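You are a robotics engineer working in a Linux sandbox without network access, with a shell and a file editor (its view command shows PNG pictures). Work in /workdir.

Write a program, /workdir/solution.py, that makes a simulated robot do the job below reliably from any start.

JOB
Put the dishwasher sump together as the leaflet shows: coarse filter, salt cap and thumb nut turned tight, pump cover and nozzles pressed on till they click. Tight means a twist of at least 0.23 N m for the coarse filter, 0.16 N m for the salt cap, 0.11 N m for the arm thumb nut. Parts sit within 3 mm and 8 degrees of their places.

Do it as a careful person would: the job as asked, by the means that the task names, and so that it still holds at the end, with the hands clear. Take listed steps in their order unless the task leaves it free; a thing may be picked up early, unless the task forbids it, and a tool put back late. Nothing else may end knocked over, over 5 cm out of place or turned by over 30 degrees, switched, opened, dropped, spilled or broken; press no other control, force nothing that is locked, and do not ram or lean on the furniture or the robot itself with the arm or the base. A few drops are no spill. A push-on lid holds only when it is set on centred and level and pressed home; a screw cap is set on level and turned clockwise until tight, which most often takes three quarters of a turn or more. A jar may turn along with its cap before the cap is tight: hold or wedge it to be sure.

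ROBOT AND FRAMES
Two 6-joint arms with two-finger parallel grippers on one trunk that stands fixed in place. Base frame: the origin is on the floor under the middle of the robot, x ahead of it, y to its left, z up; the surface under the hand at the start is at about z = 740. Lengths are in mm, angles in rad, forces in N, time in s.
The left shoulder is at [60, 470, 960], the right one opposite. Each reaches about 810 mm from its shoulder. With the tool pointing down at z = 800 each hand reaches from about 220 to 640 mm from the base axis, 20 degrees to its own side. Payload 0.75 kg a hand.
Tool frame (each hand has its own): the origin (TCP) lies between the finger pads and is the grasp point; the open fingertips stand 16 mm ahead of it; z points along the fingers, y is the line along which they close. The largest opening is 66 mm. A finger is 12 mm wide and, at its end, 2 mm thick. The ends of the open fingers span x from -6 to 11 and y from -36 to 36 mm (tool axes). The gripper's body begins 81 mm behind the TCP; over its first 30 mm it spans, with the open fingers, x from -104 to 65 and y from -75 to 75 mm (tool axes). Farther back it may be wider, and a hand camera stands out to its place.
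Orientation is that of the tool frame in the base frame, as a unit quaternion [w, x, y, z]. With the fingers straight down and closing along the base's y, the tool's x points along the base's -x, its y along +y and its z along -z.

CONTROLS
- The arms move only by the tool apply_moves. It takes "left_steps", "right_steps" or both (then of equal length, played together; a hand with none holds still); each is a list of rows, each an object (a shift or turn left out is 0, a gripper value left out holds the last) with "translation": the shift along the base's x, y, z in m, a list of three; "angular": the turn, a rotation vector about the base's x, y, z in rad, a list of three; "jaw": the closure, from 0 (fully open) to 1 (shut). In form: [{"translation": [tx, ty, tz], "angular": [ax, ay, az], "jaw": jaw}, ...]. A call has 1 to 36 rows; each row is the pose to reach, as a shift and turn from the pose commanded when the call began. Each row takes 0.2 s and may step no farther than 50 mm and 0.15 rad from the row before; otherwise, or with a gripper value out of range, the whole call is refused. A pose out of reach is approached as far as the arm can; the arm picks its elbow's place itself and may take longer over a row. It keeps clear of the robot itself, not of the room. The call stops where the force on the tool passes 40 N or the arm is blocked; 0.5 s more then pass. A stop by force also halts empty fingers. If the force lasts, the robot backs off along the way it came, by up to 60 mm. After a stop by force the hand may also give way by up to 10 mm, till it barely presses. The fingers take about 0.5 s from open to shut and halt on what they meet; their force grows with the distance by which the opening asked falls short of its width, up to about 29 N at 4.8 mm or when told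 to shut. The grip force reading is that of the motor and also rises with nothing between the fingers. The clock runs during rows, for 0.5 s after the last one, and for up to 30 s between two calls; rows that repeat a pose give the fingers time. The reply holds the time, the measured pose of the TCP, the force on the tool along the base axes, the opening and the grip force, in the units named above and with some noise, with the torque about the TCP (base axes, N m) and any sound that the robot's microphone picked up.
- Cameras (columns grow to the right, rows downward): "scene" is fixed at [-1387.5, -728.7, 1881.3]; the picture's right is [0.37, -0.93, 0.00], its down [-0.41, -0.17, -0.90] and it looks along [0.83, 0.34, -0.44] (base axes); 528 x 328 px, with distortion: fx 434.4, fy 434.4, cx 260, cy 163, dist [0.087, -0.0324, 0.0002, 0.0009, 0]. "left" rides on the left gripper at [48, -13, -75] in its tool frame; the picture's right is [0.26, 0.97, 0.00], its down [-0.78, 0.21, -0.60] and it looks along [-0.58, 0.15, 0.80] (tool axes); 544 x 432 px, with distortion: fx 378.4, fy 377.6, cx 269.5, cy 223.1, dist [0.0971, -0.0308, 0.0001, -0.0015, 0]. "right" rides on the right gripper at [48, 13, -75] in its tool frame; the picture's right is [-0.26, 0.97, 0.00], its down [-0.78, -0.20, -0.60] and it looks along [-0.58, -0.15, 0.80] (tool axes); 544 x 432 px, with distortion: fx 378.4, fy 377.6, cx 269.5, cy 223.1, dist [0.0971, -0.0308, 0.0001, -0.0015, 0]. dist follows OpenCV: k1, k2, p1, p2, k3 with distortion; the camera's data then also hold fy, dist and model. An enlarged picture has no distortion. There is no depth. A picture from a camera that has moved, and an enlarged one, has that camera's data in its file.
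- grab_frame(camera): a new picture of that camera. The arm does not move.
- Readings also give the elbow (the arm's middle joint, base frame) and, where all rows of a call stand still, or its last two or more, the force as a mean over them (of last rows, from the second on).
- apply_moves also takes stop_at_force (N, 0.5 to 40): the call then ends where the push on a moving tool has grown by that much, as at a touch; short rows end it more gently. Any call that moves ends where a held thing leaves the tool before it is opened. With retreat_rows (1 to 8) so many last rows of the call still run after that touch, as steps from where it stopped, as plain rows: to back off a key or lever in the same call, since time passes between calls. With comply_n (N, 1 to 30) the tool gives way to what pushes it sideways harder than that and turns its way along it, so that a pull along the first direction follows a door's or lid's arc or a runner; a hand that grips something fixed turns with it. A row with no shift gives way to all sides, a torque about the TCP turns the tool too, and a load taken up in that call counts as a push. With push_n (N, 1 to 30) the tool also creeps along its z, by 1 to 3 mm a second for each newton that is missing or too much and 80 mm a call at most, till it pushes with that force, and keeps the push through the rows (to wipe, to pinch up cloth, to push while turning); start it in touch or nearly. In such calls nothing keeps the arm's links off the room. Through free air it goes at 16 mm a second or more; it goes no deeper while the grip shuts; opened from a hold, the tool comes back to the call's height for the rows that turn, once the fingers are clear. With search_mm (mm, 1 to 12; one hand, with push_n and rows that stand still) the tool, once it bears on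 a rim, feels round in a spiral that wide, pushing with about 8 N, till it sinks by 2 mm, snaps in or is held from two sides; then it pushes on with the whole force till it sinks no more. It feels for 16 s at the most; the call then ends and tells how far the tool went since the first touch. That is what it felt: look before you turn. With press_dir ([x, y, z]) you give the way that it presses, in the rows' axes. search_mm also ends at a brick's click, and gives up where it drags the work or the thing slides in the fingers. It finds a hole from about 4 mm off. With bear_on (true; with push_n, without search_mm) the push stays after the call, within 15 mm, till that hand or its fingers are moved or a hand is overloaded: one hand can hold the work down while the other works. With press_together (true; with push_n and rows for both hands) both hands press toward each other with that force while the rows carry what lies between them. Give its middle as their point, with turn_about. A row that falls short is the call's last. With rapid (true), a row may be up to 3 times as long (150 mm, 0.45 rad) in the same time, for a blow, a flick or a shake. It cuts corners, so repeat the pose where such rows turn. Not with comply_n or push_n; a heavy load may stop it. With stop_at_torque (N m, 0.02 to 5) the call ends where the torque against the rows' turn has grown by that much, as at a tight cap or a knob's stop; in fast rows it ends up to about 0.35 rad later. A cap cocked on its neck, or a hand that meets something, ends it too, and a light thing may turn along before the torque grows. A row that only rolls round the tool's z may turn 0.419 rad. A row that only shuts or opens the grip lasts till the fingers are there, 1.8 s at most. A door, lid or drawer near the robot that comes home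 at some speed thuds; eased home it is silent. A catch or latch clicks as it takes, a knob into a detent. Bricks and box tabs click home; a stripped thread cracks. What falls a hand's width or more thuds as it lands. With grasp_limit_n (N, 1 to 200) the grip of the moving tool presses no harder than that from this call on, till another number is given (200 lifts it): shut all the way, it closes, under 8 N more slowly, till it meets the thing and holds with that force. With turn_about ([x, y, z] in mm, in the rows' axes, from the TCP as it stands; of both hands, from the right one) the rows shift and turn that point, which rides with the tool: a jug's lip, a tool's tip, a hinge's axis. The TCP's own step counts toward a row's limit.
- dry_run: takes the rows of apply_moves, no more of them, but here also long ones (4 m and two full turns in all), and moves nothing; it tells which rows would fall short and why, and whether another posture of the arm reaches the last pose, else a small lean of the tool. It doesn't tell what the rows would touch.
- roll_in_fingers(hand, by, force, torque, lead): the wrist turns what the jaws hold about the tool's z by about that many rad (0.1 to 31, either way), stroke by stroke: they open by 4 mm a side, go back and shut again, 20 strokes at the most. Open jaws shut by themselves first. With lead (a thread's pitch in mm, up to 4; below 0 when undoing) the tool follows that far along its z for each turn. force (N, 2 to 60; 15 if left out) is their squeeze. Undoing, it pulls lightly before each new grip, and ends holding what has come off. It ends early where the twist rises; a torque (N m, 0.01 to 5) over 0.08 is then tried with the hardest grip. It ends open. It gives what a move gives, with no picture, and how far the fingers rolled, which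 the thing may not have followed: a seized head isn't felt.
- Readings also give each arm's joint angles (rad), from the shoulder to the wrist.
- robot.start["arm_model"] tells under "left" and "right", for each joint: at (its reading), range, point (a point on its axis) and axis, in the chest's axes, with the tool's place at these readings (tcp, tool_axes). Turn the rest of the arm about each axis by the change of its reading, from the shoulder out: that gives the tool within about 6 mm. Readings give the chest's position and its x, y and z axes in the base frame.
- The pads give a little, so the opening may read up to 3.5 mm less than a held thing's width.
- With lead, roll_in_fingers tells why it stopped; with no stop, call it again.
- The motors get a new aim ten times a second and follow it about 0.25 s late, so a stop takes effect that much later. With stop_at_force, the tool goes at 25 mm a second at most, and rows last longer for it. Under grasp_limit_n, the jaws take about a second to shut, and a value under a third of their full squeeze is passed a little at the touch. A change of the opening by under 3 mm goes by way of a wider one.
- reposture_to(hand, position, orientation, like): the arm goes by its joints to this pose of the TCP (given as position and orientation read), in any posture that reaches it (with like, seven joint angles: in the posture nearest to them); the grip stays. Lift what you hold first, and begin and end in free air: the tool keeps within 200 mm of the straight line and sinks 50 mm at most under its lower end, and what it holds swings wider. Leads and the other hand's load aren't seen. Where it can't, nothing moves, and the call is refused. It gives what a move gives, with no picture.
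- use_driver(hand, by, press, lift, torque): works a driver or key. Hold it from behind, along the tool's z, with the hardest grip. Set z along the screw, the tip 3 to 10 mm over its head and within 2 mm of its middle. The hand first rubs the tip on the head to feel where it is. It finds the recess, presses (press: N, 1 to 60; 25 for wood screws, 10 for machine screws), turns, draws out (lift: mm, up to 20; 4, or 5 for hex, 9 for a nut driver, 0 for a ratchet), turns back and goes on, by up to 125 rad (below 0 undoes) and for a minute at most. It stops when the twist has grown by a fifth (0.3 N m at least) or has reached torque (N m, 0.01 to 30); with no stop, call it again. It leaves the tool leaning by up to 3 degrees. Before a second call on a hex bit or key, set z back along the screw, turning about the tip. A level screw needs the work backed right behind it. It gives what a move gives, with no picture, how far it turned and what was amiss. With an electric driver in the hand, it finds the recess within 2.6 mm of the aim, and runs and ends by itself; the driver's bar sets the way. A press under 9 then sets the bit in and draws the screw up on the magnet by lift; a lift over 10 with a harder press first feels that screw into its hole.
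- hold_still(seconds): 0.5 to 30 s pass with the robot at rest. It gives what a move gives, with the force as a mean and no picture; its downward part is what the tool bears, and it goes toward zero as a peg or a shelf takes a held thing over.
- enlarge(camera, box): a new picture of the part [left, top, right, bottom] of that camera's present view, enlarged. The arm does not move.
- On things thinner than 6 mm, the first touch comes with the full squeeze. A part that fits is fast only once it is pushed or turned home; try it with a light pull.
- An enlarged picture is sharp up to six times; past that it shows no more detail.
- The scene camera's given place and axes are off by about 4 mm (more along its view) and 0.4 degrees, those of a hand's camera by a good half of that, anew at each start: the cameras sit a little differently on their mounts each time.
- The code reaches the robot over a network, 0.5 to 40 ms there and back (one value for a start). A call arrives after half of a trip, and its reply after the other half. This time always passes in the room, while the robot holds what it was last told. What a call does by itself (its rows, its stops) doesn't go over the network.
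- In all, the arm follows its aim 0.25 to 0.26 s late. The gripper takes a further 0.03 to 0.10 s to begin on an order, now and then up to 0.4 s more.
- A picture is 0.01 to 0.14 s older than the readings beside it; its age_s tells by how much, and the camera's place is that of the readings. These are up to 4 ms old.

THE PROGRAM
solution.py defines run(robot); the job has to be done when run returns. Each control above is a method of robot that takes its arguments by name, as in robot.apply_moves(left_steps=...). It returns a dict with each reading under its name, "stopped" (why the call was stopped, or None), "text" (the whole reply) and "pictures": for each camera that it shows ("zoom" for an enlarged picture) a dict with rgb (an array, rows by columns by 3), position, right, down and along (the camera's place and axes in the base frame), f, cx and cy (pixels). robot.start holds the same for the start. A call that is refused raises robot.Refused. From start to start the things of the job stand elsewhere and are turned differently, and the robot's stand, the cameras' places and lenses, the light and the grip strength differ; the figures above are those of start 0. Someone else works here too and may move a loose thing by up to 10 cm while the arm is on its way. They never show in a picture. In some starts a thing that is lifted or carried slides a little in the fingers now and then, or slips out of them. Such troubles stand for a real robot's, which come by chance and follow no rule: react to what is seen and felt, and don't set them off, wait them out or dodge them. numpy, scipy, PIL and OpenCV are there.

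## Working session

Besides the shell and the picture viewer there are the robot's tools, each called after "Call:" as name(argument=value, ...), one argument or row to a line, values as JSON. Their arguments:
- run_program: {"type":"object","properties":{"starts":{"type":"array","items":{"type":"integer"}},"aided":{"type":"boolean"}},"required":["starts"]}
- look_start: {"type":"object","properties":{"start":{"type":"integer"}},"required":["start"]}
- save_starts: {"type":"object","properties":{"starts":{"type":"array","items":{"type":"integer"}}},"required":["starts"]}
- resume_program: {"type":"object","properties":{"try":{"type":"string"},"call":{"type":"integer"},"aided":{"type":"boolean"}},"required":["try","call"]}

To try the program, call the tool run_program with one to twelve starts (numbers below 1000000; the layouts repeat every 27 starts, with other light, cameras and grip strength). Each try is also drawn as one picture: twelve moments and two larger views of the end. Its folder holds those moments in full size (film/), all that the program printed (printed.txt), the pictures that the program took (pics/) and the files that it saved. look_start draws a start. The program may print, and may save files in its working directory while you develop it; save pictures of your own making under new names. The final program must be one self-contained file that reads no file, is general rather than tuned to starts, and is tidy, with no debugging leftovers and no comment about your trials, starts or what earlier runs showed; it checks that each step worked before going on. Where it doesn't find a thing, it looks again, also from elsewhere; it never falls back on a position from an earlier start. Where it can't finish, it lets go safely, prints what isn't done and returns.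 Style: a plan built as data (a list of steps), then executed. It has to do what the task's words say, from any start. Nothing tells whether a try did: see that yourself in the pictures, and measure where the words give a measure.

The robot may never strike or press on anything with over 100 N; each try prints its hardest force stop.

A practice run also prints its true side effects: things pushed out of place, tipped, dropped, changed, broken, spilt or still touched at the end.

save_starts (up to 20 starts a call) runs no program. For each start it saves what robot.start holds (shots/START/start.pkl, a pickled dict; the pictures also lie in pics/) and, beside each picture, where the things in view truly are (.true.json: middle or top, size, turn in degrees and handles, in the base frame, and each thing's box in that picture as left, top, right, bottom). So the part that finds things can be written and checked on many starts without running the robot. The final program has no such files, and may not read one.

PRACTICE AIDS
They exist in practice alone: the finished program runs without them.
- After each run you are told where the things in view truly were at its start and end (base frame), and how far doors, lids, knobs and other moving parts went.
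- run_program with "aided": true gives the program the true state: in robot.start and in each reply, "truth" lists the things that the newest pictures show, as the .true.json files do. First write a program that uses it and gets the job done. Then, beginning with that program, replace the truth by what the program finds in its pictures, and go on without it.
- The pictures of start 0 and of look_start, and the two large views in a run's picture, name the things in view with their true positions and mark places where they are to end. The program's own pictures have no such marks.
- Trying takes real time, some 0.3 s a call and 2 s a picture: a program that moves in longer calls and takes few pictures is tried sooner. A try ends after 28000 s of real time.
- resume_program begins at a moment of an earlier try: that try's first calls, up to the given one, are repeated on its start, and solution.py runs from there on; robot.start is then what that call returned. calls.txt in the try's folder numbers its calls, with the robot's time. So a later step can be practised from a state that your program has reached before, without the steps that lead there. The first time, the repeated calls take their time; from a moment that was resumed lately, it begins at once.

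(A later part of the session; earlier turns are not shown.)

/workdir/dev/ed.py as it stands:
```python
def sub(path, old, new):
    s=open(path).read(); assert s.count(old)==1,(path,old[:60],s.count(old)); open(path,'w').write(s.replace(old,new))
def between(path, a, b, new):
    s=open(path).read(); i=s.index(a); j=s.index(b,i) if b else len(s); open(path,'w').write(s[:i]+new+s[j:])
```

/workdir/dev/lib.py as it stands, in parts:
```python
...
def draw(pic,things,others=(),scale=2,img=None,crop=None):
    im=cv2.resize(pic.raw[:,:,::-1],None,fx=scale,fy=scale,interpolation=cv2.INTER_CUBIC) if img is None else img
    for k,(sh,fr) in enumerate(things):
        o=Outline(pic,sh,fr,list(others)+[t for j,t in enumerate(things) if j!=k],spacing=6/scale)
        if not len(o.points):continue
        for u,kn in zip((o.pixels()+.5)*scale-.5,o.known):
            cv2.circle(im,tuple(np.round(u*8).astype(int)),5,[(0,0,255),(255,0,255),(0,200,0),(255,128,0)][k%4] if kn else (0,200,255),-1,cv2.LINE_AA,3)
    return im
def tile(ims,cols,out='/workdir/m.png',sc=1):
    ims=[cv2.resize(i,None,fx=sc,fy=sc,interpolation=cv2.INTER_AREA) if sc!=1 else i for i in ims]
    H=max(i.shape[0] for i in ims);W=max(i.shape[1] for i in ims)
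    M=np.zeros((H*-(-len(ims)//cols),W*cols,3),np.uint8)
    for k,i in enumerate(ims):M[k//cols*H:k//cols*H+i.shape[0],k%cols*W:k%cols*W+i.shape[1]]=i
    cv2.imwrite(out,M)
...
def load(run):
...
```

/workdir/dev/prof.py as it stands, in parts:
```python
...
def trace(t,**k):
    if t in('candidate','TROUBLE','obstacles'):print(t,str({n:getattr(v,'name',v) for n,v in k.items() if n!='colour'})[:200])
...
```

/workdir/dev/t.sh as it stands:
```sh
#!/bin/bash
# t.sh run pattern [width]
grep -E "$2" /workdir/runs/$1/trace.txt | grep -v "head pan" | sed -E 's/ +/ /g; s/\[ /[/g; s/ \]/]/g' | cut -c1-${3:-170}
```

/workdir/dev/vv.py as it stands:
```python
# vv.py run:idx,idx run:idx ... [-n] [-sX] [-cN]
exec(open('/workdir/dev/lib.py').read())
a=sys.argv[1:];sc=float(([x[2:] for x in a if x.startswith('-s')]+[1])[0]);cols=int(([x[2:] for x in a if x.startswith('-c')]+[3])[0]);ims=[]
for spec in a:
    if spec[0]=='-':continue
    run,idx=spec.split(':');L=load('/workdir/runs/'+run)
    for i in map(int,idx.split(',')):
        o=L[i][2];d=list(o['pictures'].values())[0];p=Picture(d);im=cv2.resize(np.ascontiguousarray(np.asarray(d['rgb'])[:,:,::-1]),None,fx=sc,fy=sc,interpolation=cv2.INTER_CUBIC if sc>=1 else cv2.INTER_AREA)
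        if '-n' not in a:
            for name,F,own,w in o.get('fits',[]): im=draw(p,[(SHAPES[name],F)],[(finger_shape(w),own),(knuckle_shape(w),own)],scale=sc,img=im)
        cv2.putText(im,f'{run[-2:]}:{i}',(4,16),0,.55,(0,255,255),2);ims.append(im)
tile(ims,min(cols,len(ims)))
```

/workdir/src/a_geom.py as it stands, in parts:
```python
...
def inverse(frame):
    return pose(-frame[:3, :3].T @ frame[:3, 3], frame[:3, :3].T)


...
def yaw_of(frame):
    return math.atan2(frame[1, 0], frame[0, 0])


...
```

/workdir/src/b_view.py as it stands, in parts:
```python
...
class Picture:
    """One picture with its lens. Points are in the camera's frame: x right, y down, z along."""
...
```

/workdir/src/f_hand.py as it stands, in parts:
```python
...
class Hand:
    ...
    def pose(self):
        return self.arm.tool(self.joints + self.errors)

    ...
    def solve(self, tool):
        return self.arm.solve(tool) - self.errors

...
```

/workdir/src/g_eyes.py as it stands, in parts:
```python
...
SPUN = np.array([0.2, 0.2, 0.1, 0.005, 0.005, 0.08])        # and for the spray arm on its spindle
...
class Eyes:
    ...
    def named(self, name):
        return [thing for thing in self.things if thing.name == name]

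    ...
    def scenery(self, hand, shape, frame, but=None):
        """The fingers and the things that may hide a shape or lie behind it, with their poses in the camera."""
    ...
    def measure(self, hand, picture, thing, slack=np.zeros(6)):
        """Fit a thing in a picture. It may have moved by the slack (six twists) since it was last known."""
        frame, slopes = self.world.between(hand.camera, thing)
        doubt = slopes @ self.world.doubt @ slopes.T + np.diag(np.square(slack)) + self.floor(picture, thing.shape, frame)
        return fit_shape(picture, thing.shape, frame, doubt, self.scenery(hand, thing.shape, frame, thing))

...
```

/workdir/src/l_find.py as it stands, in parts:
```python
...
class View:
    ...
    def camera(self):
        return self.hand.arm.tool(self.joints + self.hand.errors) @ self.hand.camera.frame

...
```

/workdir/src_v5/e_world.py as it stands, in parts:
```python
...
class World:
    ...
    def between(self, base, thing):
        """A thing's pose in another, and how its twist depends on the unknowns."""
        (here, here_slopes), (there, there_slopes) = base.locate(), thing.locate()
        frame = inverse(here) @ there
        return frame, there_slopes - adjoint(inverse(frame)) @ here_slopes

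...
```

```bash
cd /workdir && for s in 109 110 111 114 119 121; do echo == $s; ./dev/t.sh 034_start$s 'TROUBLE|sight .* (sump|spray arm) False' 100 | head -20; done
```

```text
== 109
[296] TROUBLE what the salt cap is not where it was
[699] sight right sump False 0.00 0 f 378 sur 0 [512.03 -53.58 0.12 -0.07 0.1 -84.04]
[997] sight right sump False 0.37 54 f 378 sur 0 [503.87 -61.73 0.14 -0.07 0.11 -87.71]
[1010] sight right sump False 0.32 100 f 378 sur 0 [508.32 -58.25 0.13 -0.06 0.12 -83.17]
[1010] TROUBLE what the sump is not where it was
[1019] TROUBLE what the thumb nut is not where it was
[1045] sight right sump False 0.36 77 f 378 sur 0 [505.63 -61.27 0.13 -0.06 0.11 -86.16]
[1170] sight left spray arm False 0.20 202 f 378 sur 0 [9.55 33.66 93.11 -0.09 -2.01 172.02]
[1170] TROUBLE what the spray arm is not where it was
[1244] sight left spray arm False 0.21 154 f 378 sur 0 [9.82 34.25 92.8 -0.14 2.3 -178.81]
[1244] TROUBLE what the spray arm is not where it was
[1291] sight left spray arm False 0.23 100 f 378 sur 0 [9.81 34.36 92.78 -0.3 2.63 -175.06]
[1291] TROUBLE what the spray arm is not where it was
[1316] sight left sump False 0.70 10 f 378 sur 0 [502.01 -67.2 0.12 -0.06 0.11 -90.82]
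[1331] sight left sump False 0.00 0 f 378 sur 0 [502.02 -67.19 0.12 -0.07 0.11 -90.82]
[1345] sight left sump False 0.00 0 f 378 sur 0 [502.04 -67.21 0.12 -0.07 0.11 -90.82]
== 110
[620] sight right sump False 0.00 0 f 378 sur 0 [518.25 -15.64 0.09 0.02 -0.13 -90.67]
[637] sight right sump False 0.00 0 f 378 sur 0 [518.24 -15.68 0.09 0.02 -0.13 -90.68]
[654] sight right sump False 0.00 0 f 378 sur 0 [518.05 -16.16 0.1 0.03 -0.13 -90.83]
[670] sight right sump False 0.00 0 f 378 sur 0 [517.76 -16.57 0.1 0.04 -0.13 -90.98]
[686] sight right sump False 0.00 0 f 378 sur 0 [517.56 -16.76 0.1 0.04 -0.14 -91.07]
[702] sight right sump False 0.00 0 f 378 sur 0 [517.44 -17.02 0.11 0.04 -0.14 -91.15]
[719] sight right sump False 0.00 0 f 378 sur 0 [517.28 -17.38 0.11 0.05 -0.14 -91.27]
[736] sight right sump False 0.00 0 f 378 sur 0 [517.12 -17.74 0.11 0.05 -0.14 -91.39]
[754] sight right sump False 0.00 0 f 378 sur 0 [516.98 -18.17 0.12 0.05 -0.14 -91.52]
[771] sight right sump False 0.00 0 f 378 sur 0 [516.84 -18.56 0.12 0.05 -0.15 -91.63]
[790] sight right sump False 0.00 0 f 378 sur 0 [516.72 -18.92 0.12 0.05 -0.15 -91.74]
[807] sight right sump False 0.00 0 f 378 sur 0 [516.51 -19.22 0.12 0.05 -0.16 -91.85]
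[824] sight right sump False 0.00 0 f 378 sur 0 [516.32 -19.47 0.13 0.05 -0.16 -91.94]
[840] sight right sump False 0.00 0 f 378 sur 0 [516.09 -19.72 0.13 0.05 -0.17 -92.03]
[855] sight right sump False 0.00 0 f 378 sur 0 [515.98 -19.94 0.13 0.05 -0.17 -92.11]
[872] sight right sump False 0.00 0 f 378 sur 0 [515.98 -19.94 0.13 0.05 -0.17 -92.11]
[890] sight right sump False 0.00 0 f 378 sur 0 [515.69 -20.2 0.14 0.05 -0.18 -92.21]
[908] sight right sump False 0.00 0 f 378 sur 0 [515.67 -20.48 0.14 0.05 -0.18 -92.29]
[924] sight right sump False 0.00 0 f 378 sur 0 [515.67 -20.48 0.14 0.05 -0.18 -92.29]
[938] sight right sump False 0.00 0 f 378 sur 0 [515.67 -20.48 0.14 0.05 -0.18 -92.29]
== 111
[627] sight left sump False 0.00 0 f 378 sur 0 [554.49 52.3 0.06 0.19 0.01 -103.6]
[766] sight left sump False 1.00 10 f 378 sur 0 [554.47 52.29 0.06 0.2 0.01 -103.39]
[965] sight left sump False 0.00 0 f 378 sur 0 [552.22 55.57 0.06 0.19 0.01 -102.32]
[975] sight left sump False 0.00 0 f 378 sur 0 [552.16 55.6 0.06 0.19 0.01 -102.27]
[994] sight left sump False 0.00 0 f 378 sur 0 [551.6 56.56 0.07 0.2 0.01 -101.82]
[1008] sight left sump False 0.31 13 f 378 sur 0 [551.6 56.43 0.07 0.2 0.01 -101.82]
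[1011] sight left sump False 0.29 21 f 378 sur 0 [551.65 56.31 0.07 0.2 0.01 -101.79]
[1026] sight left sump False 0.30 20 f 378 sur 0 [551.63 56.31 0.07 0.2 0.01 -101.8]
[1029] sight left sump False 0.33 9 f 378 sur 0 [551.63 56.34 0.07 0.2 0.01 -101.8]
[1095] sight right spray arm False 0.41 195 f 378 sur 0 [10.25 32.78 93.08 -0.28 -3.03 178.86]
[1095] TROUBLE what the spray arm is not where it was
[1247] sight right spray arm False 0.29 185 f 378 sur 0 [9.26 33.32 93.22 -0.38 2.06 -174.94]
[1247] TROUBLE what the spray arm is not where it was
[1311] sight right spray arm False 0.25 205 f 378 sur 0 [9.31 33.64 93.07 -0.71 1.99 -162.87]
[1311] TROUBLE what the spray arm is not where it was
[1393] sight right spray arm False 0.35 120 f 378 sur 0 [10.16 32.92 92.93 1.45 -1.63 158.23]
[1393] TROUBLE what the spray arm is not where it was
[1465] sight left spray arm False 0.31 262 f 378 sur 0 [10.09 33.48 93. 0. 0. 179.62]
[1465] TROUBLE what the sump is not where it was
[1520] TROUBLE what the spray arm does not stay in line with the sump
== 114
[124] TROUBLE what the impeller is not where it was
[958] sight left sump False 0.00 0 f 378 sur 0 [547.5 104.7 0.01 0.36 -0.12 -102.16]
[960] sight left sump False 0.38 45 f 378 sur 0 [547.51 104.68 0.01 0.36 -0.12 -102.16]
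[960] TROUBLE what the sump is not where it was
[974] sight left sump False 0.00 0 f 378 sur 0 [547.53 104.68 0.01 0.36 -0.12 -102.15]
[986] sight left sump False 0.00 0 f 378 sur 0 [547.55 104.67 0.01 0.36 -0.12 -102.15]
[988] sight left sump False 0.42 55 f 378 sur 0 [547.56 104.67 0.01 0.36 -0.12 -102.14]
[988] TROUBLE what the sump is not where it was
[1003] sight left sump False 0.00 0 f 378 sur 0 [547.59 104.66 0.01 0.36 -0.12 -102.13]
[1014] sight left sump False 0.00 0 f 378 sur 0 [547.6 104.64 0.01 0.36 -0.12 -102.13]
[1031] sight left sump False 0.00 0 f 378 sur 0 [547.66 104.67 0.01 0.36 -0.13 -102.05]
[1045] sight left sump False 0.45 11 f 378 sur 0 [547.69 104.65 0.01 0.37 -0.13 -102.05]
[1048] sight left sump False 0.00 0 f 378 sur 0 [547.7 104.64 0.01 0.37 -0.13 -102.05]
[1063] sight left sump False 0.00 0 f 378 sur 0 [547.68 104.65 0.01 0.37 -0.13 -102.05]
[1100] sight left sump False 0.00 0 f 378 sur 0 [547.83 104.63 0.01 0.38 -0.15 -102.03]
[1115] sight left sump False 0.00 0 f 378 sur 0 [547.81 104.61 0.01 0.37 -0.15 -102.05]
[1118] sight left sump False 0.00 0 f 378 sur 0 [547.85 104.63 0.01 0.37 -0.15 -102.03]
[1174] sight left spray arm False 0.25 139 f 378 sur 0 [9.99 34.08 93.03 -0.15 3.01 -178.45]
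[1174] TROUBLE what the spray arm is not where it was
[1279] sight left sump False 0.00 0 f 378 sur 0 [548.15 104.73 0.02 0.39 -0.15 -102.1]
== 119
[187] TROUBLE what the flat screen is not where it was
[590] sight left spray arm False 0.26 278 f 390 sur 0 [314.11 87.19 0.17 0.03 -0.02 92.77]
[590] TROUBLE what the spray arm is not where it was
[972] sight left sump False 0.12 16 f 378 sur 0 [519.47 73.06 0.01 0.18 0.01 -97.61]
[985] sight left sump False 0.00 0 f 378 sur 0 [519.48 73.03 0.01 0.18 0.01 -97.63]
[1015] sight left sump False 0.62 8 f 378 sur 0 [519.6 73.38 0.01 0.19 0.01 -98.37]
[1039] sight left sump False 0.15 26 f 378 sur 0 [519.5 73.31 0.01 0.19 0. -98.4]
[1040] TROUBLE what the blue nozzle has tipped in the fingers
[1115] sight right spray arm False 0.39 218 f 378 sur 0 [10.05 34.17 93.07 0.23 2.1 -178.48]
[1115] TROUBLE what the spray arm is not where it was
[1131] sight left sump False 0.00 0 f 378 sur 0 [520.11 72.99 0.01 0.19 -0. -98.21]
[1182] sight left spray arm False 0.41 134 f 378 sur 0 [10.11 33.89 92.93 -0.91 2.71 -171.52]
[1182] TROUBLE what the spray arm is not where it was
[1220] TROUBLE what the orange nozzle has tipped in the fingers
[1260] sight left spray arm False 0.21 134 f 378 sur 0 [10.16 34.32 92.86 0.04 -3.1 179.12]
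[1260] TROUBLE what the spray arm is not where it was
== 121
[644] sight right sump False 0.00 0 f 378 sur 0 [566.7 10.26 0.09 0.09 0.06 -100.87]
[659] sight right sump False 0.00 0 f 378 sur 0 [566.73 10.3 0.09 0.08 0.06 -100.86]
[673] sight right sump False 0.00 0 f 378 sur 0 [566.48 9.97 0.09 0.09 0.06 -100.94]
[688] sight right sump False 0.00 0 f 378 sur 0 [566.17 9.5 0.1 0.11 0.06 -101.05]
[702] sight right sump False 0.00 0 f 378 sur 0 [565.85 9.06 0.11 0.12 0.06 -101.16]
[715] sight right sump False 0.00 0 f 378 sur 0 [565.48 8.62 0.12 0.13 0.06 -101.27]
[730] sight right sump False 0.00 0 f 378 sur 0 [565.2 8.19 0.12 0.14 0.06 -101.37]
[748] sight right sump False 0.00 0 f 378 sur 0 [564.92 7.83 0.13 0.15 0.06 -101.46]
[764] sight right sump False 0.00 0 f 378 sur 0 [564.65 7.53 0.14 0.16 0.06 -101.54]
[779] sight right sump False 0.00 0 f 378 sur 0 [564.29 7.19 0.14 0.17 0.05 -101.63]
[793] sight right sump False 0.00 0 f 378 sur 0 [564.13 6.91 0.15 0.17 0.06 -101.7]
[809] sight right sump False 0.00 0 f 378 sur 0 [564.13 6.91 0.15 0.17 0.06 -101.7]
[825] sight right sump False 0.00 0 f 378 sur 0 [564.13 6.91 0.15 0.17 0.06 -101.7]
[840] sight right sump False 0.00 0 f 378 sur 0 [564.13 6.91 0.15 0.17 0.06 -101.7]
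[854] sight right sump False 0.00 0 f 378 sur 0 [564.13 6.91 0.15 0.17 0.06 -101.7]
[869] sight right sump False 0.00 0 f 378 sur 0 [564.13 6.91 0.15 0.17 0.06 -101.7]
[883] sight right sump False 0.00 0 f 378 sur 0 [564.13 6.91 0.15 0.17 0.06 -101.7]
[897] sight right sump False 0.00 0 f 378 sur 0 [564.13 6.91 0.15 0.17 0.06 -101.7]
[911] sight right sump False 0.00 0 f 378 sur 0 [564.13 6.91 0.15 0.17 0.06 -101.7]
[927] sight right sump False 0.00 0 f 378 sur 0 [564.13 6.91 0.15 0.17 0.06 -101.7]
```

```bash
cd /workdir && cat > dev/noz.py <<'E'
import re,sys,glob
for d in sorted(glob.glob(f'/workdir/runs/{sys.argv[1]}*')):
    out=[];arm=None;tr=None;route=''
    for l in open(d+'/trace.txt'):
        l=re.sub(r' +',' ',l).replace('[ ','[').replace(' ]',']')
        if 'sight' in l and 'spray arm' in l and 'True' in l: arm=[float(x) for x in l.split('[')[-1].strip(']\n').split()]
        if 'KEEP' in l and 'nozzle' in l: out.append('\n  '+l.split()[2][0].upper()+l.split()[0])
        if 'route' in l and 'nozzle' in l and 'None' in l: out.append(l.split()[4][0]+'t'+l.split('[')[2].split()[0])
        if 'entered thing' in l and 'nozzle' in l:
            off=l.split('off [')[1].split();out.append(('C' if 'clicked True' in l else 'e' if 'entered True' in l else 'x')+f'{float(off[2]):.1f}')
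        if '] press' in l and 'clicked True' in l and out: out.append('PC')
        elif '] press' in l and out and out[-1]!='p': out.append('p')
        if 'TROUBLE' in l and out: out.append('!'+l.split('what the ')[-1][:10].strip())
    print(d[-3:],' '.join(out))
E
python3 dev/noz.py 034; ./dev/t.sh 034_start118 '^\[1(08[89]|09[0-9]|10[0-9])\]' 150 | head -50
```

```text
108 
  B[954] lt12. C-2.1 
  B[987] rt27. e-0.1 PC 
  O[1019] lt3. e-0.5 C-5.4 
  O[1089] rt21. e-3.0 PC
109 
  B[1048] rt27. e-0.1 PC 
  B[1085] rt0. e2.8 C-2.7 
  O[1133] lt24. e-3.5 p !spray arm lt24. e-0.1 e1.2 !spray arm lt24. e-5.4 p !spray arm lt24. e-0.7 x6.4 e-3.1 p PC 
  O[1364] rt0. e-1.6 p PC
110 
  B[951] rt12. x3.8 C-3.6 
  B[1005] !sump is no lt30. x3.9 e-0.8 PC 
  O[1065] rt6. e-3.2 p PC 
  O[1099] lt30. e-7.9 p !spray arm lt24. e-3.0 p PC
111 
  B[978] lt24. x4.4 x3.9 e-0.8 PC 
  B[1050] rt30. x4.3 e2.7 !spray arm rt30. x3.7 C-2.5 
  O[1158] lt18. e-4.0 PC 
  O[1192] rt24. e-2.7 p !spray arm rt27. e-0.2 e-9.2 p !spray arm rt24. e-8.3 p C-3.1 !spray arm rt24. e-2.6 PC !sump is no !spray arm
112 
  B[982] lt27. e2.0 e-0.6 PC 
  B[1040] rt18. e-0.7 PC 
  O[1093] lt18. e-2.5 PC 
  O[1125] rt27. e-2.2 p PC
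114 
  B[1017] lt18. x3.6 x4.5 C-2.3 
  B[1085] lt30. e3.1 e-0.2 PC 
  O[1140] lt12. e-4.6 p !spray arm lt15. e1.0 e1.0 e-2.4 p PC 
  O[1263] lt36. e1.3 e-2.5 PC
118 
  B[1074] rt15. x3.7 x4.0 e-0.2 PC 
  B[1143] rt0. C-1.9 
  O[1173] !sump is no !sump is no !sump is no !sump is no !sump is no !sump is no
119 
  B[988] lt15. e-0.1 p !blue nozzl lt12. C-2.8 
  B[1081] rt30. e-0.2 p PC !spray arm lt33. e-0.4 PC 
  O[1151] lt15. e-2.5 p PC !spray arm lt6. e-2.1 p !orange noz lt9. e-0.7 !spray arm lt12. e-3.6 PC 
  O[1301] rt18. e-1.2 e-0.7 e-2.9 p PC
121 
  B[1027] !sump is no lt39. e-1.2 PC 
  B[1089] rt21. e-1.6 PC 
  O[1122] lt36. e-2.9 p PC 
  O[1156] rt12. e-5.0 p x7.4 e-4.9 p PC
123 
  B[919] rt15. e-0.2 PC 
  B[956] rt18. e2.7 C-2.8 
  O[1005] lt18. !orange noz lt18. e-3.4 p PC 
  O[1059] rt0. !fingers di rt0. !fingers di rt0. !fingers di rt0. !fingers di rt0. !fingers di rt0. !fingers di
128 
133 
  B[1000] lt9. C-2.7 
  B[1046] rt21. e-0.5 PC 
  O[1080] lt33. e0.6 e-2.9 p PC 
  O[1134] lt0. ![1136] TRO lt0. ![1138] TRO lt0. ![1140] TRO lt0. ![1142] TRO lt0. ![1144] TRO lt0. ![1146] TRO
[1088] sight right sump True 1.00 12 f 378 sur 0 [526.47 -168.52 -0.04 0.09 0.29 -88.33]
[1088] sight right spray arm True 0.88 244 f 378 sur 8 [10. 34.09 93.01 -0.05 0.66 -179.69]
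[1089] sight right blue nozzle True 0.70 447 f 1587 sur 0 [5.75 0.03 19.59 28.87 -163.59 -3.06]
[1090] lower miss [-0.9 -1.83 -13.96]
[1091] lower miss [-1.25 -1.5 -4.55]
[1092] lower miss [-0.06 0.39 0.87]
[1092] enter over 7.63 behind 0.00 force [-7. -5.3 1.4] miss [-0.06 0.39]
[1093] enter over 4.06 behind -1.08 force [-8.3 -5.7 0.2] miss [0.39 -0.18]
[1094] enter over 2.48 behind -0.15 force [-6.1 -4.3 1.4] miss [0.43 0.25]
[1095] enter over 1.33 behind 1.20 force [-1.6 -1. 3.9] miss [-0.11 -0.1]
[1096] enter over 1.26 behind 3.63 force [-1.5 -1.1 5.] miss [-0.9 -0.45]
[1097] enter over 0.29 behind 5.16 force [-8.8 -5.7 5.4] miss [-1.05 -0.2]
[1098] enter over 0.25 behind 7.62 force [-0.1 -0.4 7.6] miss [-0.8 -0.55]
[1098] entered thing blue nozzle entered False entry 7 clicked False off [0.92 0.39 3.74 -0.32 1.3 0.05]
[1099] truth dishwasher sump [523.0, -163.0, 798.0] [740.0, 857.0] -88.00 0
[1099] truth spray arm [558.0, -172.0, 843.0] [826.0, 859.0] -93.00 3
[1099] truth blue nozzle [349.0, -218.0, 747.0] [740.0, 755.0] 151.00 0
[1099] truth blue nozzle [556.0, -111.0, 856.0] [848.0, 864.0] 25.00 1
[1101] travel right 888.14 miss [1.53 0.97 -3.95]
[1102] sight right sump True 1.00 12 f 378 sur 0 [526.39 -168.46 -0.04 0.09 0.29 -88.33]
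[1102] sight right spray arm True 0.81 226 f 378 sur 1081 [10.23 33.88 93.01 0.17 -2.05 174.63]
[1103] sight right blue nozzle True 0.73 446 f 1587 sur 0 [5.72 0.03 19.67 28.88 -163.59 -3.]
[1104] travel right 887.86 miss [0.69 1.84 5.06]
[1105] sight right sump True 0.88 25 f 378 sur 0 [526.35 -168.45 -0.04 0.09 0.29 -88.34]
[1105] sight right spray arm True 0.90 254 f 378 sur 1 [10.26 33.9 93.01 0.03 -2.06 174.72]
[1106] sight right blue nozzle True 0.71 446 f 1587 sur 0 [5.7 0.02 19.71 28.88 -163.61 -2.97]
[1107] lower miss [-1.65 -2.15 -12.89]
[1108] lower miss [0.58 -0.25 -1.48]
[1109] lower miss [1.64 0.62 2.34]
```

```bash
cd /workdir && ./dev/t.sh 034_start118 '^\[1(109|11[0-9])\]' 150 | head -24; python3 dev/vv.py 034_start118:1088,1089,1099,1105,1110,1117 -s1.2 -c3
```

```text
[1109] lower miss [1.64 0.62 2.34]
[1110] lower miss [0.28 0.51 4.25]
[1111] truth dishwasher sump [523.0, -163.0, 798.0] [740.0, 857.0] -88.00 0
[1111] truth spray arm [558.0, -173.0, 842.0] [833.0, 852.0] -93.00 0
[1111] truth blue nozzle [349.0, -218.0, 747.0] [740.0, 755.0] 151.00 0
[1111] truth blue nozzle [560.0, -113.0, 860.0] [852.0, 868.0] 20.00 1
[1111] enter over 3.90 behind 0.00 force [6. 4.1 2.7] miss [0.07 0.27]
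[1112] enter over 3.91 behind 2.51 force [-14.5 -9.1 -0.2] miss [1.29 0.66]
[1113] enter over 2.40 behind 3.50 force [-7.6 -5.6 -0.4] miss [-1.61 -0.72]
[1114] enter over 1.20 behind 4.81 force [-6.5 -5.1 2.2] miss [-0.09 -0.15]
[1115] enter over 0.72 behind 6.82 force [-0.9 -1.1 4.5] miss [0.09 -0.28]
[1116] enter over 0.52 behind 9.12 force [-7.5 -5.5 2.6] miss [-0.23 -0.06]
[1116] entered thing blue nozzle entered False entry 7 clicked False off [0.32 0.05 4.01 -0.84 0.53 -0.16]
[1117] truth dishwasher sump [523.0, -163.0, 798.0] [740.0, 857.0] -88.00 0
[1117] truth spray arm [558.0, -172.0, 843.0] [827.0, 858.0] -97.00 3
[1117] truth blue nozzle [349.0, -218.0, 747.0] [740.0, 755.0] 151.00 0
[1117] truth blue nozzle [561.0, -112.0, 857.0] [849.0, 864.0] 20.00 1
[1119] travel right 885.74 miss [0.97 1.4 -4.61]Traceback (most recent call last):
  File "/workdir/dev/vv.py", line 8, in <module>
    o=L[i][2];d=list(o['pictures'].values())[0];p=Picture(d);im=cv2.resize(np.ascontiguousarray(np.asarray(d['rgb'])[:,:,::-1]),None,fx=sc,fy=sc,interpolation=cv2.INTER_CUBIC if sc>=1 else cv2.INTER_AREA)
                ~~~~~~~~~~~~~~~~~~~~~~~~~~~~^^^
IndexError: list index out of range
```

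```bash
cd /workdir && python3 dev/vv.py 034_start118:1088,1089,1099,1105,1111,1117 -s1.2 -c3
```

```text
(no output)
```

View /workdir/m.png

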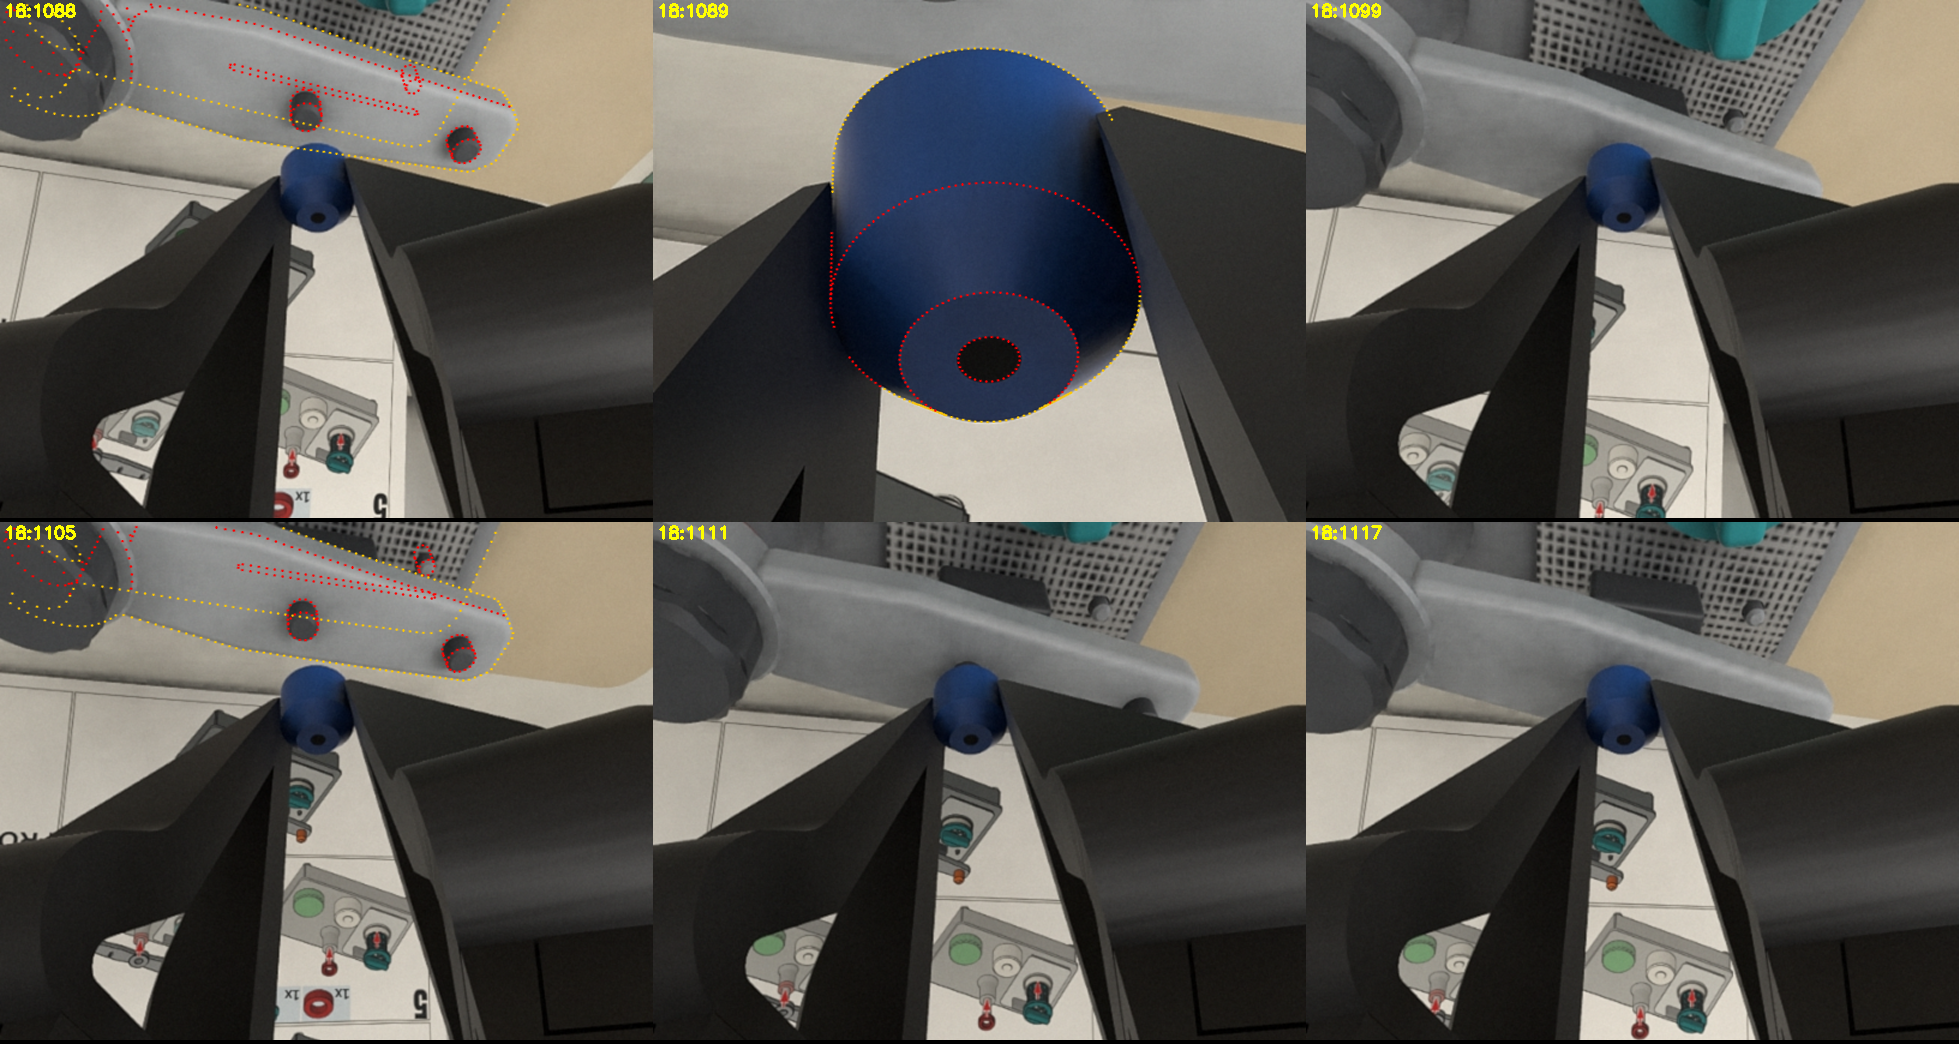

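```bash
cd /workdir && cat > dev/noz2.py <<'E'
import re,sys,glob,pickle,math,numpy as np
for d in sorted(glob.glob(f'/workdir/runs/{sys.argv[1]}*')):
    L=pickle.load(open(d+'/log.pkl','rb'));T=open(d+'/trace.txt').read().split('\n')
    def rel(i,name):
        tr=L[i][2].get('truth',[]);a=[t for t in tr if t['name']=='spray arm'];hand=L[i][1].get('camera')
        n=[t for t in tr if t['name']==name and t['centre'][2]>800]
        if not a or not n:return '?'
        a=a[0];best=None
        tool=[o[hand+'_position'] for _,_,o in L[:i] if hand+'_position' in o][-1]
        t=min(n,key=lambda t:math.dist(t['centre'],tool))
        y=math.radians(a['yaw']);v=np.subtract(t['centre'],a['centre'])[:2];r=v@[math.cos(y),math.sin(y)];s=v@[-math.sin(y),math.cos(y)]*np.sign(r)
        return f"r{abs(r)-(60 if 'blue' in name else 106):+.0f} t{s:+.0f} z{t['foot_top_z'][0]-845:+.0f} nt{t['tilt']} ay{a['yaw']:.0f} at{a['tilt']}"
    pre='';name=None;yaw0=None;hand=None
    for k,l in enumerate(T):
        l=re.sub(r' +',' ',l).replace('[ ','[')
        if 'KEEP' in l:name=l.split('KEEP ')[1]
        if not name or 'nozzle' not in name or not l.startswith('['):continue
        i=int(l[1:l.index(']')])
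        if 'sight' in l and name in l:
            a=[t for t in L[i][2].get('truth',[]) if t['name']=='spray arm'];yaw0=a[0]['yaw'] if a else None;hand=l.split()[2]
        if 'entered thing' in l:
            j=next((j for j in range(i+1,i+10) if j<len(L) and L[j][0]=='grab_frame'),None)
            ok='clicked True' in l or any('press clicked True' in x for x in T[k:k+9])
            if not ok and j: print(d[-3:],i,name[0],hand[0],l.split('entered ')[2][0],l.split('off [')[1].split()[2],'P' if j>i+1 else ' ','y0',yaw0,rel(j,name))
E
python3 dev/noz2.py 034
```

```text
108 1064 o l T -0.46   y0 -93.0 r-2 t-9 z-1 nt0 ay-90 at4
109 1108 b r T 2.8   y0 -98.0 r-1 t+4 z+3 nt0 ay-101 at4
109 1159 o l T -3.45 P y0 -99.0 r+5 t+49 z-53 nt7 ay-115 at0
109 1220 o l T -0.11   y0 -91.0 r-2 t-6 z+0 nt1 ay-90 at4
109 1240 o l T 1.16   y0 -90.0 r-2 t-8 z+1 nt2 ay-86 at3
109 1280 o l T -5.36 P y0 -86.0 r+10 t+41 z-53 nt5 ay-99 at0
109 1327 o l T -0.67   y0 -99.0 r-0 t-3 z-1 nt2 ay-99 at4
109 1341 o l F 6.39   y0 -99.0 r+0 t+1 z+6 nt2 ay-100 at1
110 976 b r F 3.8   y0 83.0 r+0 t+4 z+4 nt0 ay80 at3
110 1036 b l F 3.88   y0 81.0 r-2 t-7 z+4 nt1 ay89 at3
110 1126 o l T -7.87 P y0 86.0 r+6 t+44 z-53 nt5 ay74 at0
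111 1004 b l F 4.38   y0 -102.0 r-1 t-6 z+4 nt0 ay-96 at3
111 1022 b l F 3.87   y0 -96.0 r-1 t+4 z+4 nt1 ay-101 at3
111 1075 b r F 4.29   y0 -102.0 r+0 t-4 z+4 nt2 ay-98 at2
111 1091 b r T 2.74   y0 -98.0 r-2 t-4 z+3 nt2 ay-96 at3
111 1133 b r F 3.74   y0 -96.0 r-1 t+3 z+4 nt2 ay-99 at3
111 1236 o r T -2.67 P y0 -98.0 r+1 t-15 z-10 nt1 ay-91 at5
111 1283 o r T -0.24   y0 -90.0 r-3 t-6 z+0 nt2 ay-86 at4
111 1300 o r T -9.25 P y0 -86.0 r-1 t-1 z+0 nt2 ay-73 at0
111 1359 o r T -8.35 P y0 -101.0 r+7 t+39 z-52 nt6 ay-125 at0
112 1011 b l T 2.01   y0 -100.0 r-2 t-8 z+2 nt4 ay-95 at4
114 1041 b l F 3.58   y0 -102.0 r-2 t-5 z+4 nt1 ay-98 at3
114 1059 b l F 4.45   y0 -99.0 r-1 t-3 z+4 nt1 ay-96 at3
114 1111 b l T 3.12   y0 -98.0 r+2 t+4 z+3 nt3 ay-102 at3
114 1163 o l T -4.59 P y0 -101.0 r-2 t-31 z-23 nt1 ay-81 at3
114 1218 o l T 1.03   y0 -102.0 r-1 t-3 z+1 nt0 ay-101 at3
114 1236 o l T 1.01   y0 -101.0 r-1 t-5 z+1 nt1 ay-99 at3
114 1287 o l T 1.31   y0 -98.0 r+1 t-3 z+2 nt2 ay-96 at3
118 1098 b r F 3.74   y0 -88.0 r+1 t+5 z+3 nt1 ay-93 at3
118 1116 b r F 4.01   y0 -93.0 r-0 t+4 z+4 nt1 ay-97 at3
119 1028 b l T -0.09 P y0 -103.0 r-3 t-11 z-7 nt34 ay-90 at5
119 1208 o l T -2.15 P y0 -92.0 r+1 t+15 z-15 nt36 ay-97 at5
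119 1256 o l T -0.73   y0 -99.0 r-1 t+8 z-1 nt1 ay-106 at4
119 1330 o r T -1.23   y0 -108.0 r-3 t+7 z-1 nt2 ay-111 at4
119 1349 o r T -0.72   y0 -111.0 r-3 t+3 z-1 nt2 ay-112 at4
121 1179 o r T -5.04 P y0 -109.0 r+6 t-40 z-42 nt4 ay-94 at0
121 1204 o r F 7.44   y0 -94.0 r+0 t-1 z+8 nt1 ay-94 at0
123 981 b r T 2.69   y0 86.0 r-1 t-2 z+3 nt0 ay90 at4
133 1109 o l T 0.58   y0 -81.0 r-2 t-4 z+0 nt1 ay-80 at4
```

```bash
cd /workdir && cat > dev/st.py <<'E'
exec(open('/workdir/dev/lib.py').read())
class Rob:
    class Refused(Exception):pass
class _U(pickle.Unpickler):
    def persistent_load(s,k): return Rob() if k=='robot' else globals()[k]
def deg(t): return np.asarray(t)*[1,1,1,57.3,57.3,57.3]
def state(run,n=None):
    fs=sorted(glob.glob(f'/workdir/runs/{run}/state_*.pkl'),key=lambda f:int(f.split('_')[-1][:-4]))
    f=[f for f in fs if n is None or int(f.split('_')[-1][:-4])<=n][-1]
    return _U(open(f,'rb')).load()
def at(job,L,i):
    (cam,d),=L[i][2]['pictures'].items();side=L[i][1]['camera'];hand=[h for h in job.cell.hands if h.side==side][0]
    p=Picture(d);hand.joints=hand.arm.solve(p.read@inverse(hand.mount));hand.width=[o[side+'_width'] for _,_,o in L[:i+1] if side+'_width' in o][-1]
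    return hand,p
def show(job,hand,p,thing,frame=None,scale=1.5):
    fr=job.cell.world.between(hand.camera,thing)[0] if frame is None else frame
    return draw(p,[(thing.shape,fr)],job.eyes.scenery(hand,thing.shape,fr,thing),scale=scale)
E
cat > /tmp/a.py <<'E'
exec(open('/workdir/dev/st.py').read())
ims=[]
for run,idx in (('034_start118',(1157,1172,1175)),('034_start111',(1465,1500,1520))):
  L=load('/workdir/runs/'+run)
  for i in idx:
    while L[i][0]!='grab_frame':i+=1
    job,k=state(run,i+2);hand,p=at(job,L,i);arm,=job.eyes.named('spray arm')
    f=job.eyes.measure(hand,p,arm,SPUN);print(i,f.share,f.count,[(t['yaw'],t['tilt']) for t in L[i][2]['truth'] if t['name'] in('spray arm','dishwasher sump')],np.degrees(yaw_of(hand.camera.pose()@f.frame)))
    ims.append(show(job,hand,p,arm,f.frame,1.2))
tile(ims,3)
E
python3 /tmp/a.py; ./dev/t.sh 034_start111 'square|swing|TROUBLE' | tail -16
```

```text
1157 0.5780141843971631 282 [(-88.0, 0), (-101.0, 0)] 79.09252971460596
1172 0.4692982456140351 228 [(-88.0, 0), (-99.0, 0)] 82.35499005500239
1175 0.4857142857142857 175 [(-88.0, 0), (-99.0, 0)] 82.1860964542878
[1453] swing spray arm left merit -9.10 tilt,way,yaw [42. -154.22 0.] None
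[1465] TROUBLE what the sump is not where it was
[1469] square angle -4.58
[1469] swing spray arm left merit -9.27 tilt,way,yaw [42. -154.22 0.] None
[1480] square angle -5.49
[1480] swing spray arm left merit -9.20 tilt,way,yaw [42. -154.22 0.] None
[1490] square angle -4.70
[1490] swing spray arm left merit -8.74 tilt,way,yaw [39. -154.22 0.] None
[1500] square angle -4.68
[1500] swing spray arm left merit -9.15 tilt,way,yaw [42. -154.22 0.] None
[1511] square angle -5.23
[1511] swing spray arm left merit -9.10 tilt,way,yaw [39. -154.22 0.] None
[1520] TROUBLE what the spray arm does not stay in line with the sump
[1522] square angle -4.88
[1522] swing spray arm left merit -9.11 tilt,way,yaw [39. -154.22 0.] None
[1532] square angle -2.54Traceback (most recent call last):
  File "/tmp/a.py", line 7, in <module>
    job,k=state(run,i+2);hand,p=at(job,L,i);arm,=job.eyes.named('spray arm')
          ~~~~~^^^^^^^^^
  File "<string>", line 10, in state
  File "/workdir/src/g_eyes.py", line 19, in __init__
    super().__init__(f"the {thing.name} is not where it was")
                            ^^^^^^^^^^
AttributeError: 'str' object has no attribute 'name'
```

```bash
cd /workdir && python3 - <<'E'
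exec(open('/workdir/dev/ed.py').read())
sub('dev/st.py',"def deg(t)","Lost.__init__=lambda s,t:None\ndef deg(t)")
E
python3 /tmp/a.py
```

```text
1157 0.5780141843971631 282 [(-88.0, 0), (-101.0, 0)] 79.09252971460596
1172 0.4692982456140351 228 [(-88.0, 0), (-99.0, 0)] 82.35499005500239
1175 0.4857142857142857 175 [(-88.0, 0), (-99.0, 0)] 82.1860964542878
1465 0.7170731707317073 205 [(-103.0, 0), (-98.0, 0)] 82.02835286892342
1500 0.6939890710382514 183 [(-103.0, 0), (-97.0, 0)] 82.89162032061378
1522 0.6983240223463687 179 [(-103.0, 0), (-97.0, 0)] 83.24379930971311
```

View /workdir/m.png

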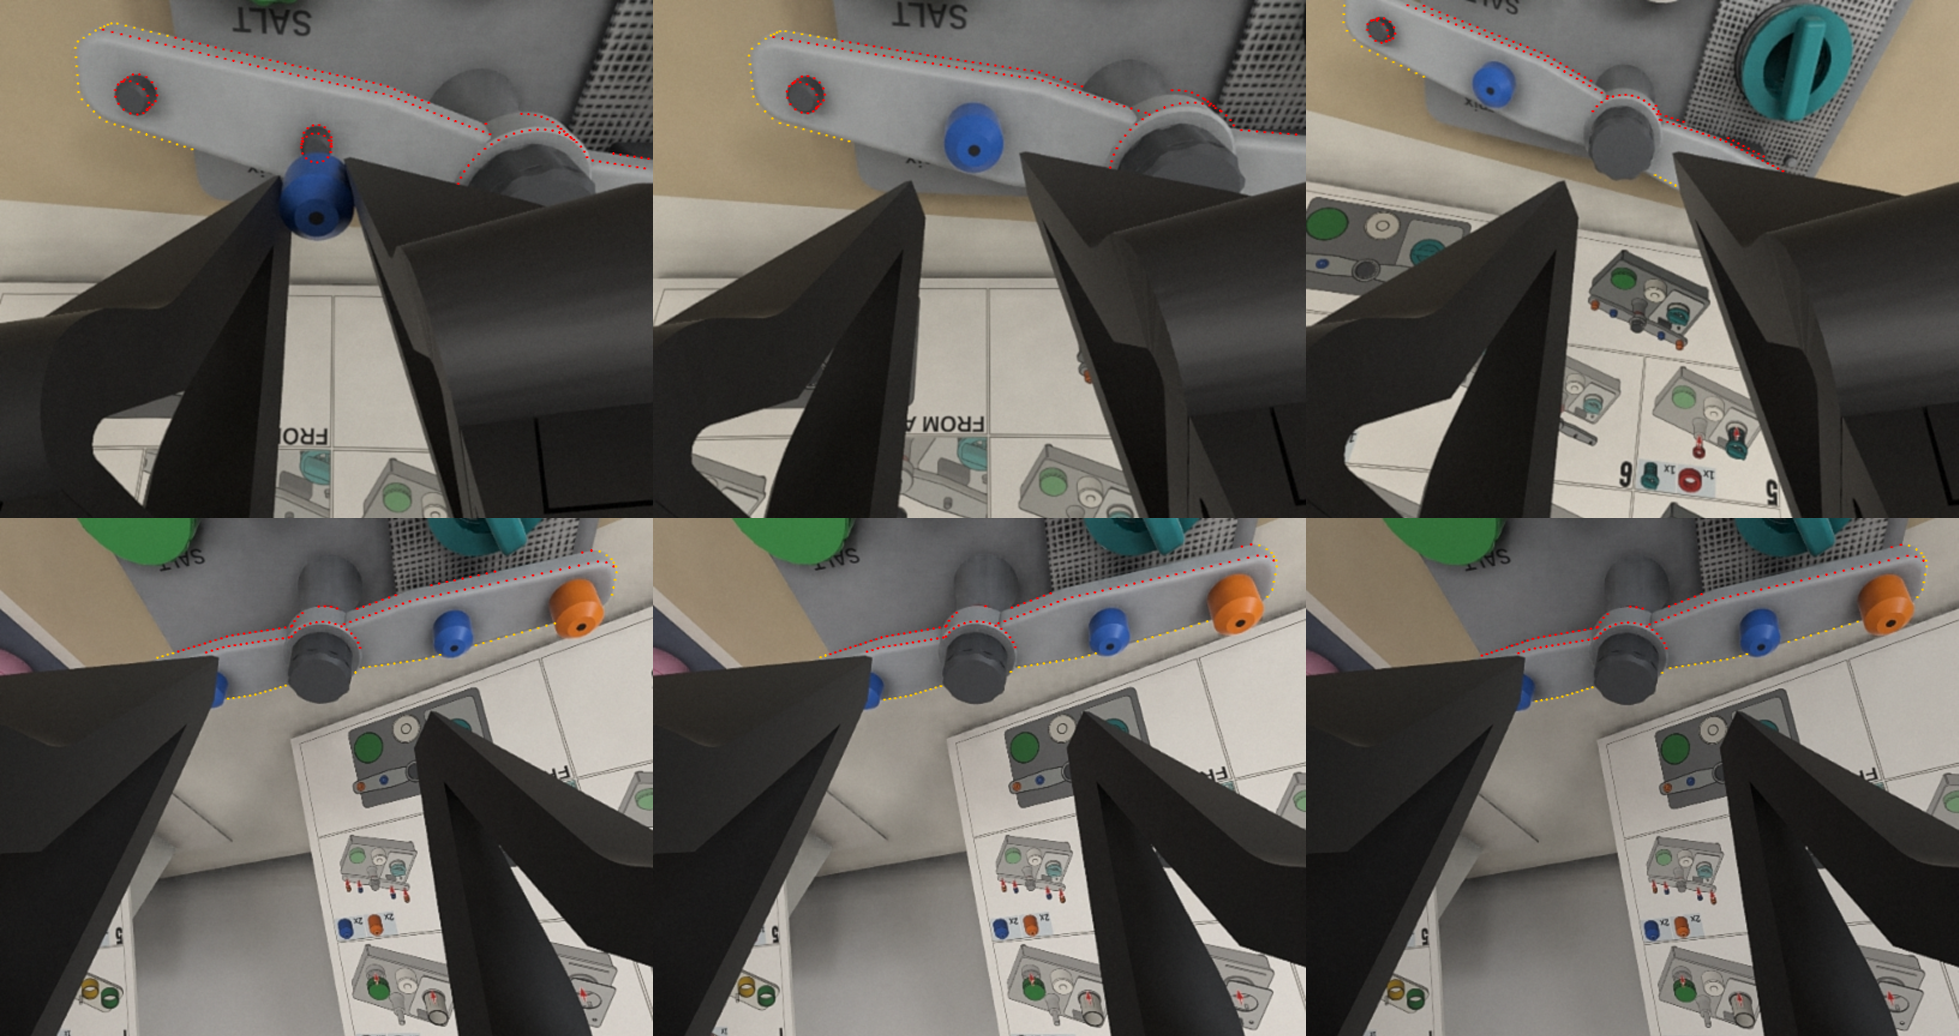

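```bash
cd /workdir && for s in 108 109 110 111 112 114 118 119 121 123 133; do echo -n "$s: "; ./dev/t.sh 034_start$s 'square angle|swing spray' | awk '{ if ($2=="square") printf "%.1f ", $4; else printf "(%s t%s) ", substr($5,1,1), $9 }'; echo; done; ./dev/t.sh 034_start111 '^\[14(69|7[0-9]|80)\]' 150 | grep -v "truth"
```

```text
108: 3.0 6.0 4.2 1.3 0.5 
109: 5.1 6.8 9.2 24.7 (r t[18.) 0.0 -4.9 8.2 6.6 7.1 (r t[15.) 0.2 
110: 0.0 1.0 -3.8 -3.4 8.8 6.5 (r t[24.) 0.1 
111: -0.3 -0.1 -6.2 -5.6 -4.7 -13.4 -29.3 (l t[36.) -1.8 21.9 (r t[42.) 5.0 5.6 (l t[42.) -9.3 (l t[42.) -4.6 (l t[42.) -5.5 (l t[42.) -4.7 (l t[39.) -4.7 (l t[42.) -5.2 (l t[39.) -4.9 (l t[39.) -2.5 
112: 0.1 -3.3 -5.8 -5.7 -5.1 (r t[30.) -0.2 
114: -0.2 -4.4 -1.4 -22.1 (l t[27.) -0.4 -3.9 -5.3 (l t[30.) 0.0 
118: -0.5 12.6 
119: 18.1 (r t[48.) 5.0 -6.8 -4.4 -6.4 -8.4 -8.2 0.7 8.2 9.7 13.5 (l t[30.) 0.4 
121: 0.7 3.1 3.3 0.8 -11.9 (r t[36.) 0.1 
123: -1.9 0.3 -5.1 -4.8 -6.7 -7.0 -7.0 -7.0 -7.1 -7.1 
133: 83.5 (r t[42.) -0.3 2.8 1.5 1.0 1.2 1.3 1.3 1.4 1.4 
[1469] sight left sump True 0.69 64 f 378 sur 0 [552.12 56.08 0.03 0.2 -0.01 -102.23]
[1469] sight left spray arm True 0.66 194 f 378 sur 0 [10.15 33.55 93.02 0.11 0.81 -175.43]
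[1469] square angle -4.58
[1469] swing spray arm left merit -9.27 tilt,way,yaw [42. -154.22 0.] None
[1470] travel left 891.16 miss [-0.78 3.08 -0.1]
[1470] lower miss [0.8 -3.07 -22.3]
[1471] lower miss [-0.78 -0.81 -10.28]
[1472] lower miss [-1.28 0.32 -3.]
[1473] lower miss [-0.07 -0.51 1.51]
[1474] shut hand left thing spray arm width 37.00 expected 36 miss [-0.07 -0.51 1.51]
[1479] travel left 889.59 miss [-0.08 1.21 0.61]
[1480] sight left sump True 0.69 67 f 378 sur 7 [552.02 56.11 0.03 0.21 -0.01 -102.17]
[1480] sight left spray arm True 0.66 176 f 378 sur 0 [10.27 33.43 93.01 -0. 0.82 -174.52]
[1480] square angle -5.49
[1480] swing spray arm left merit -9.20 tilt,way,yaw [42. -154.22 0.] None
```

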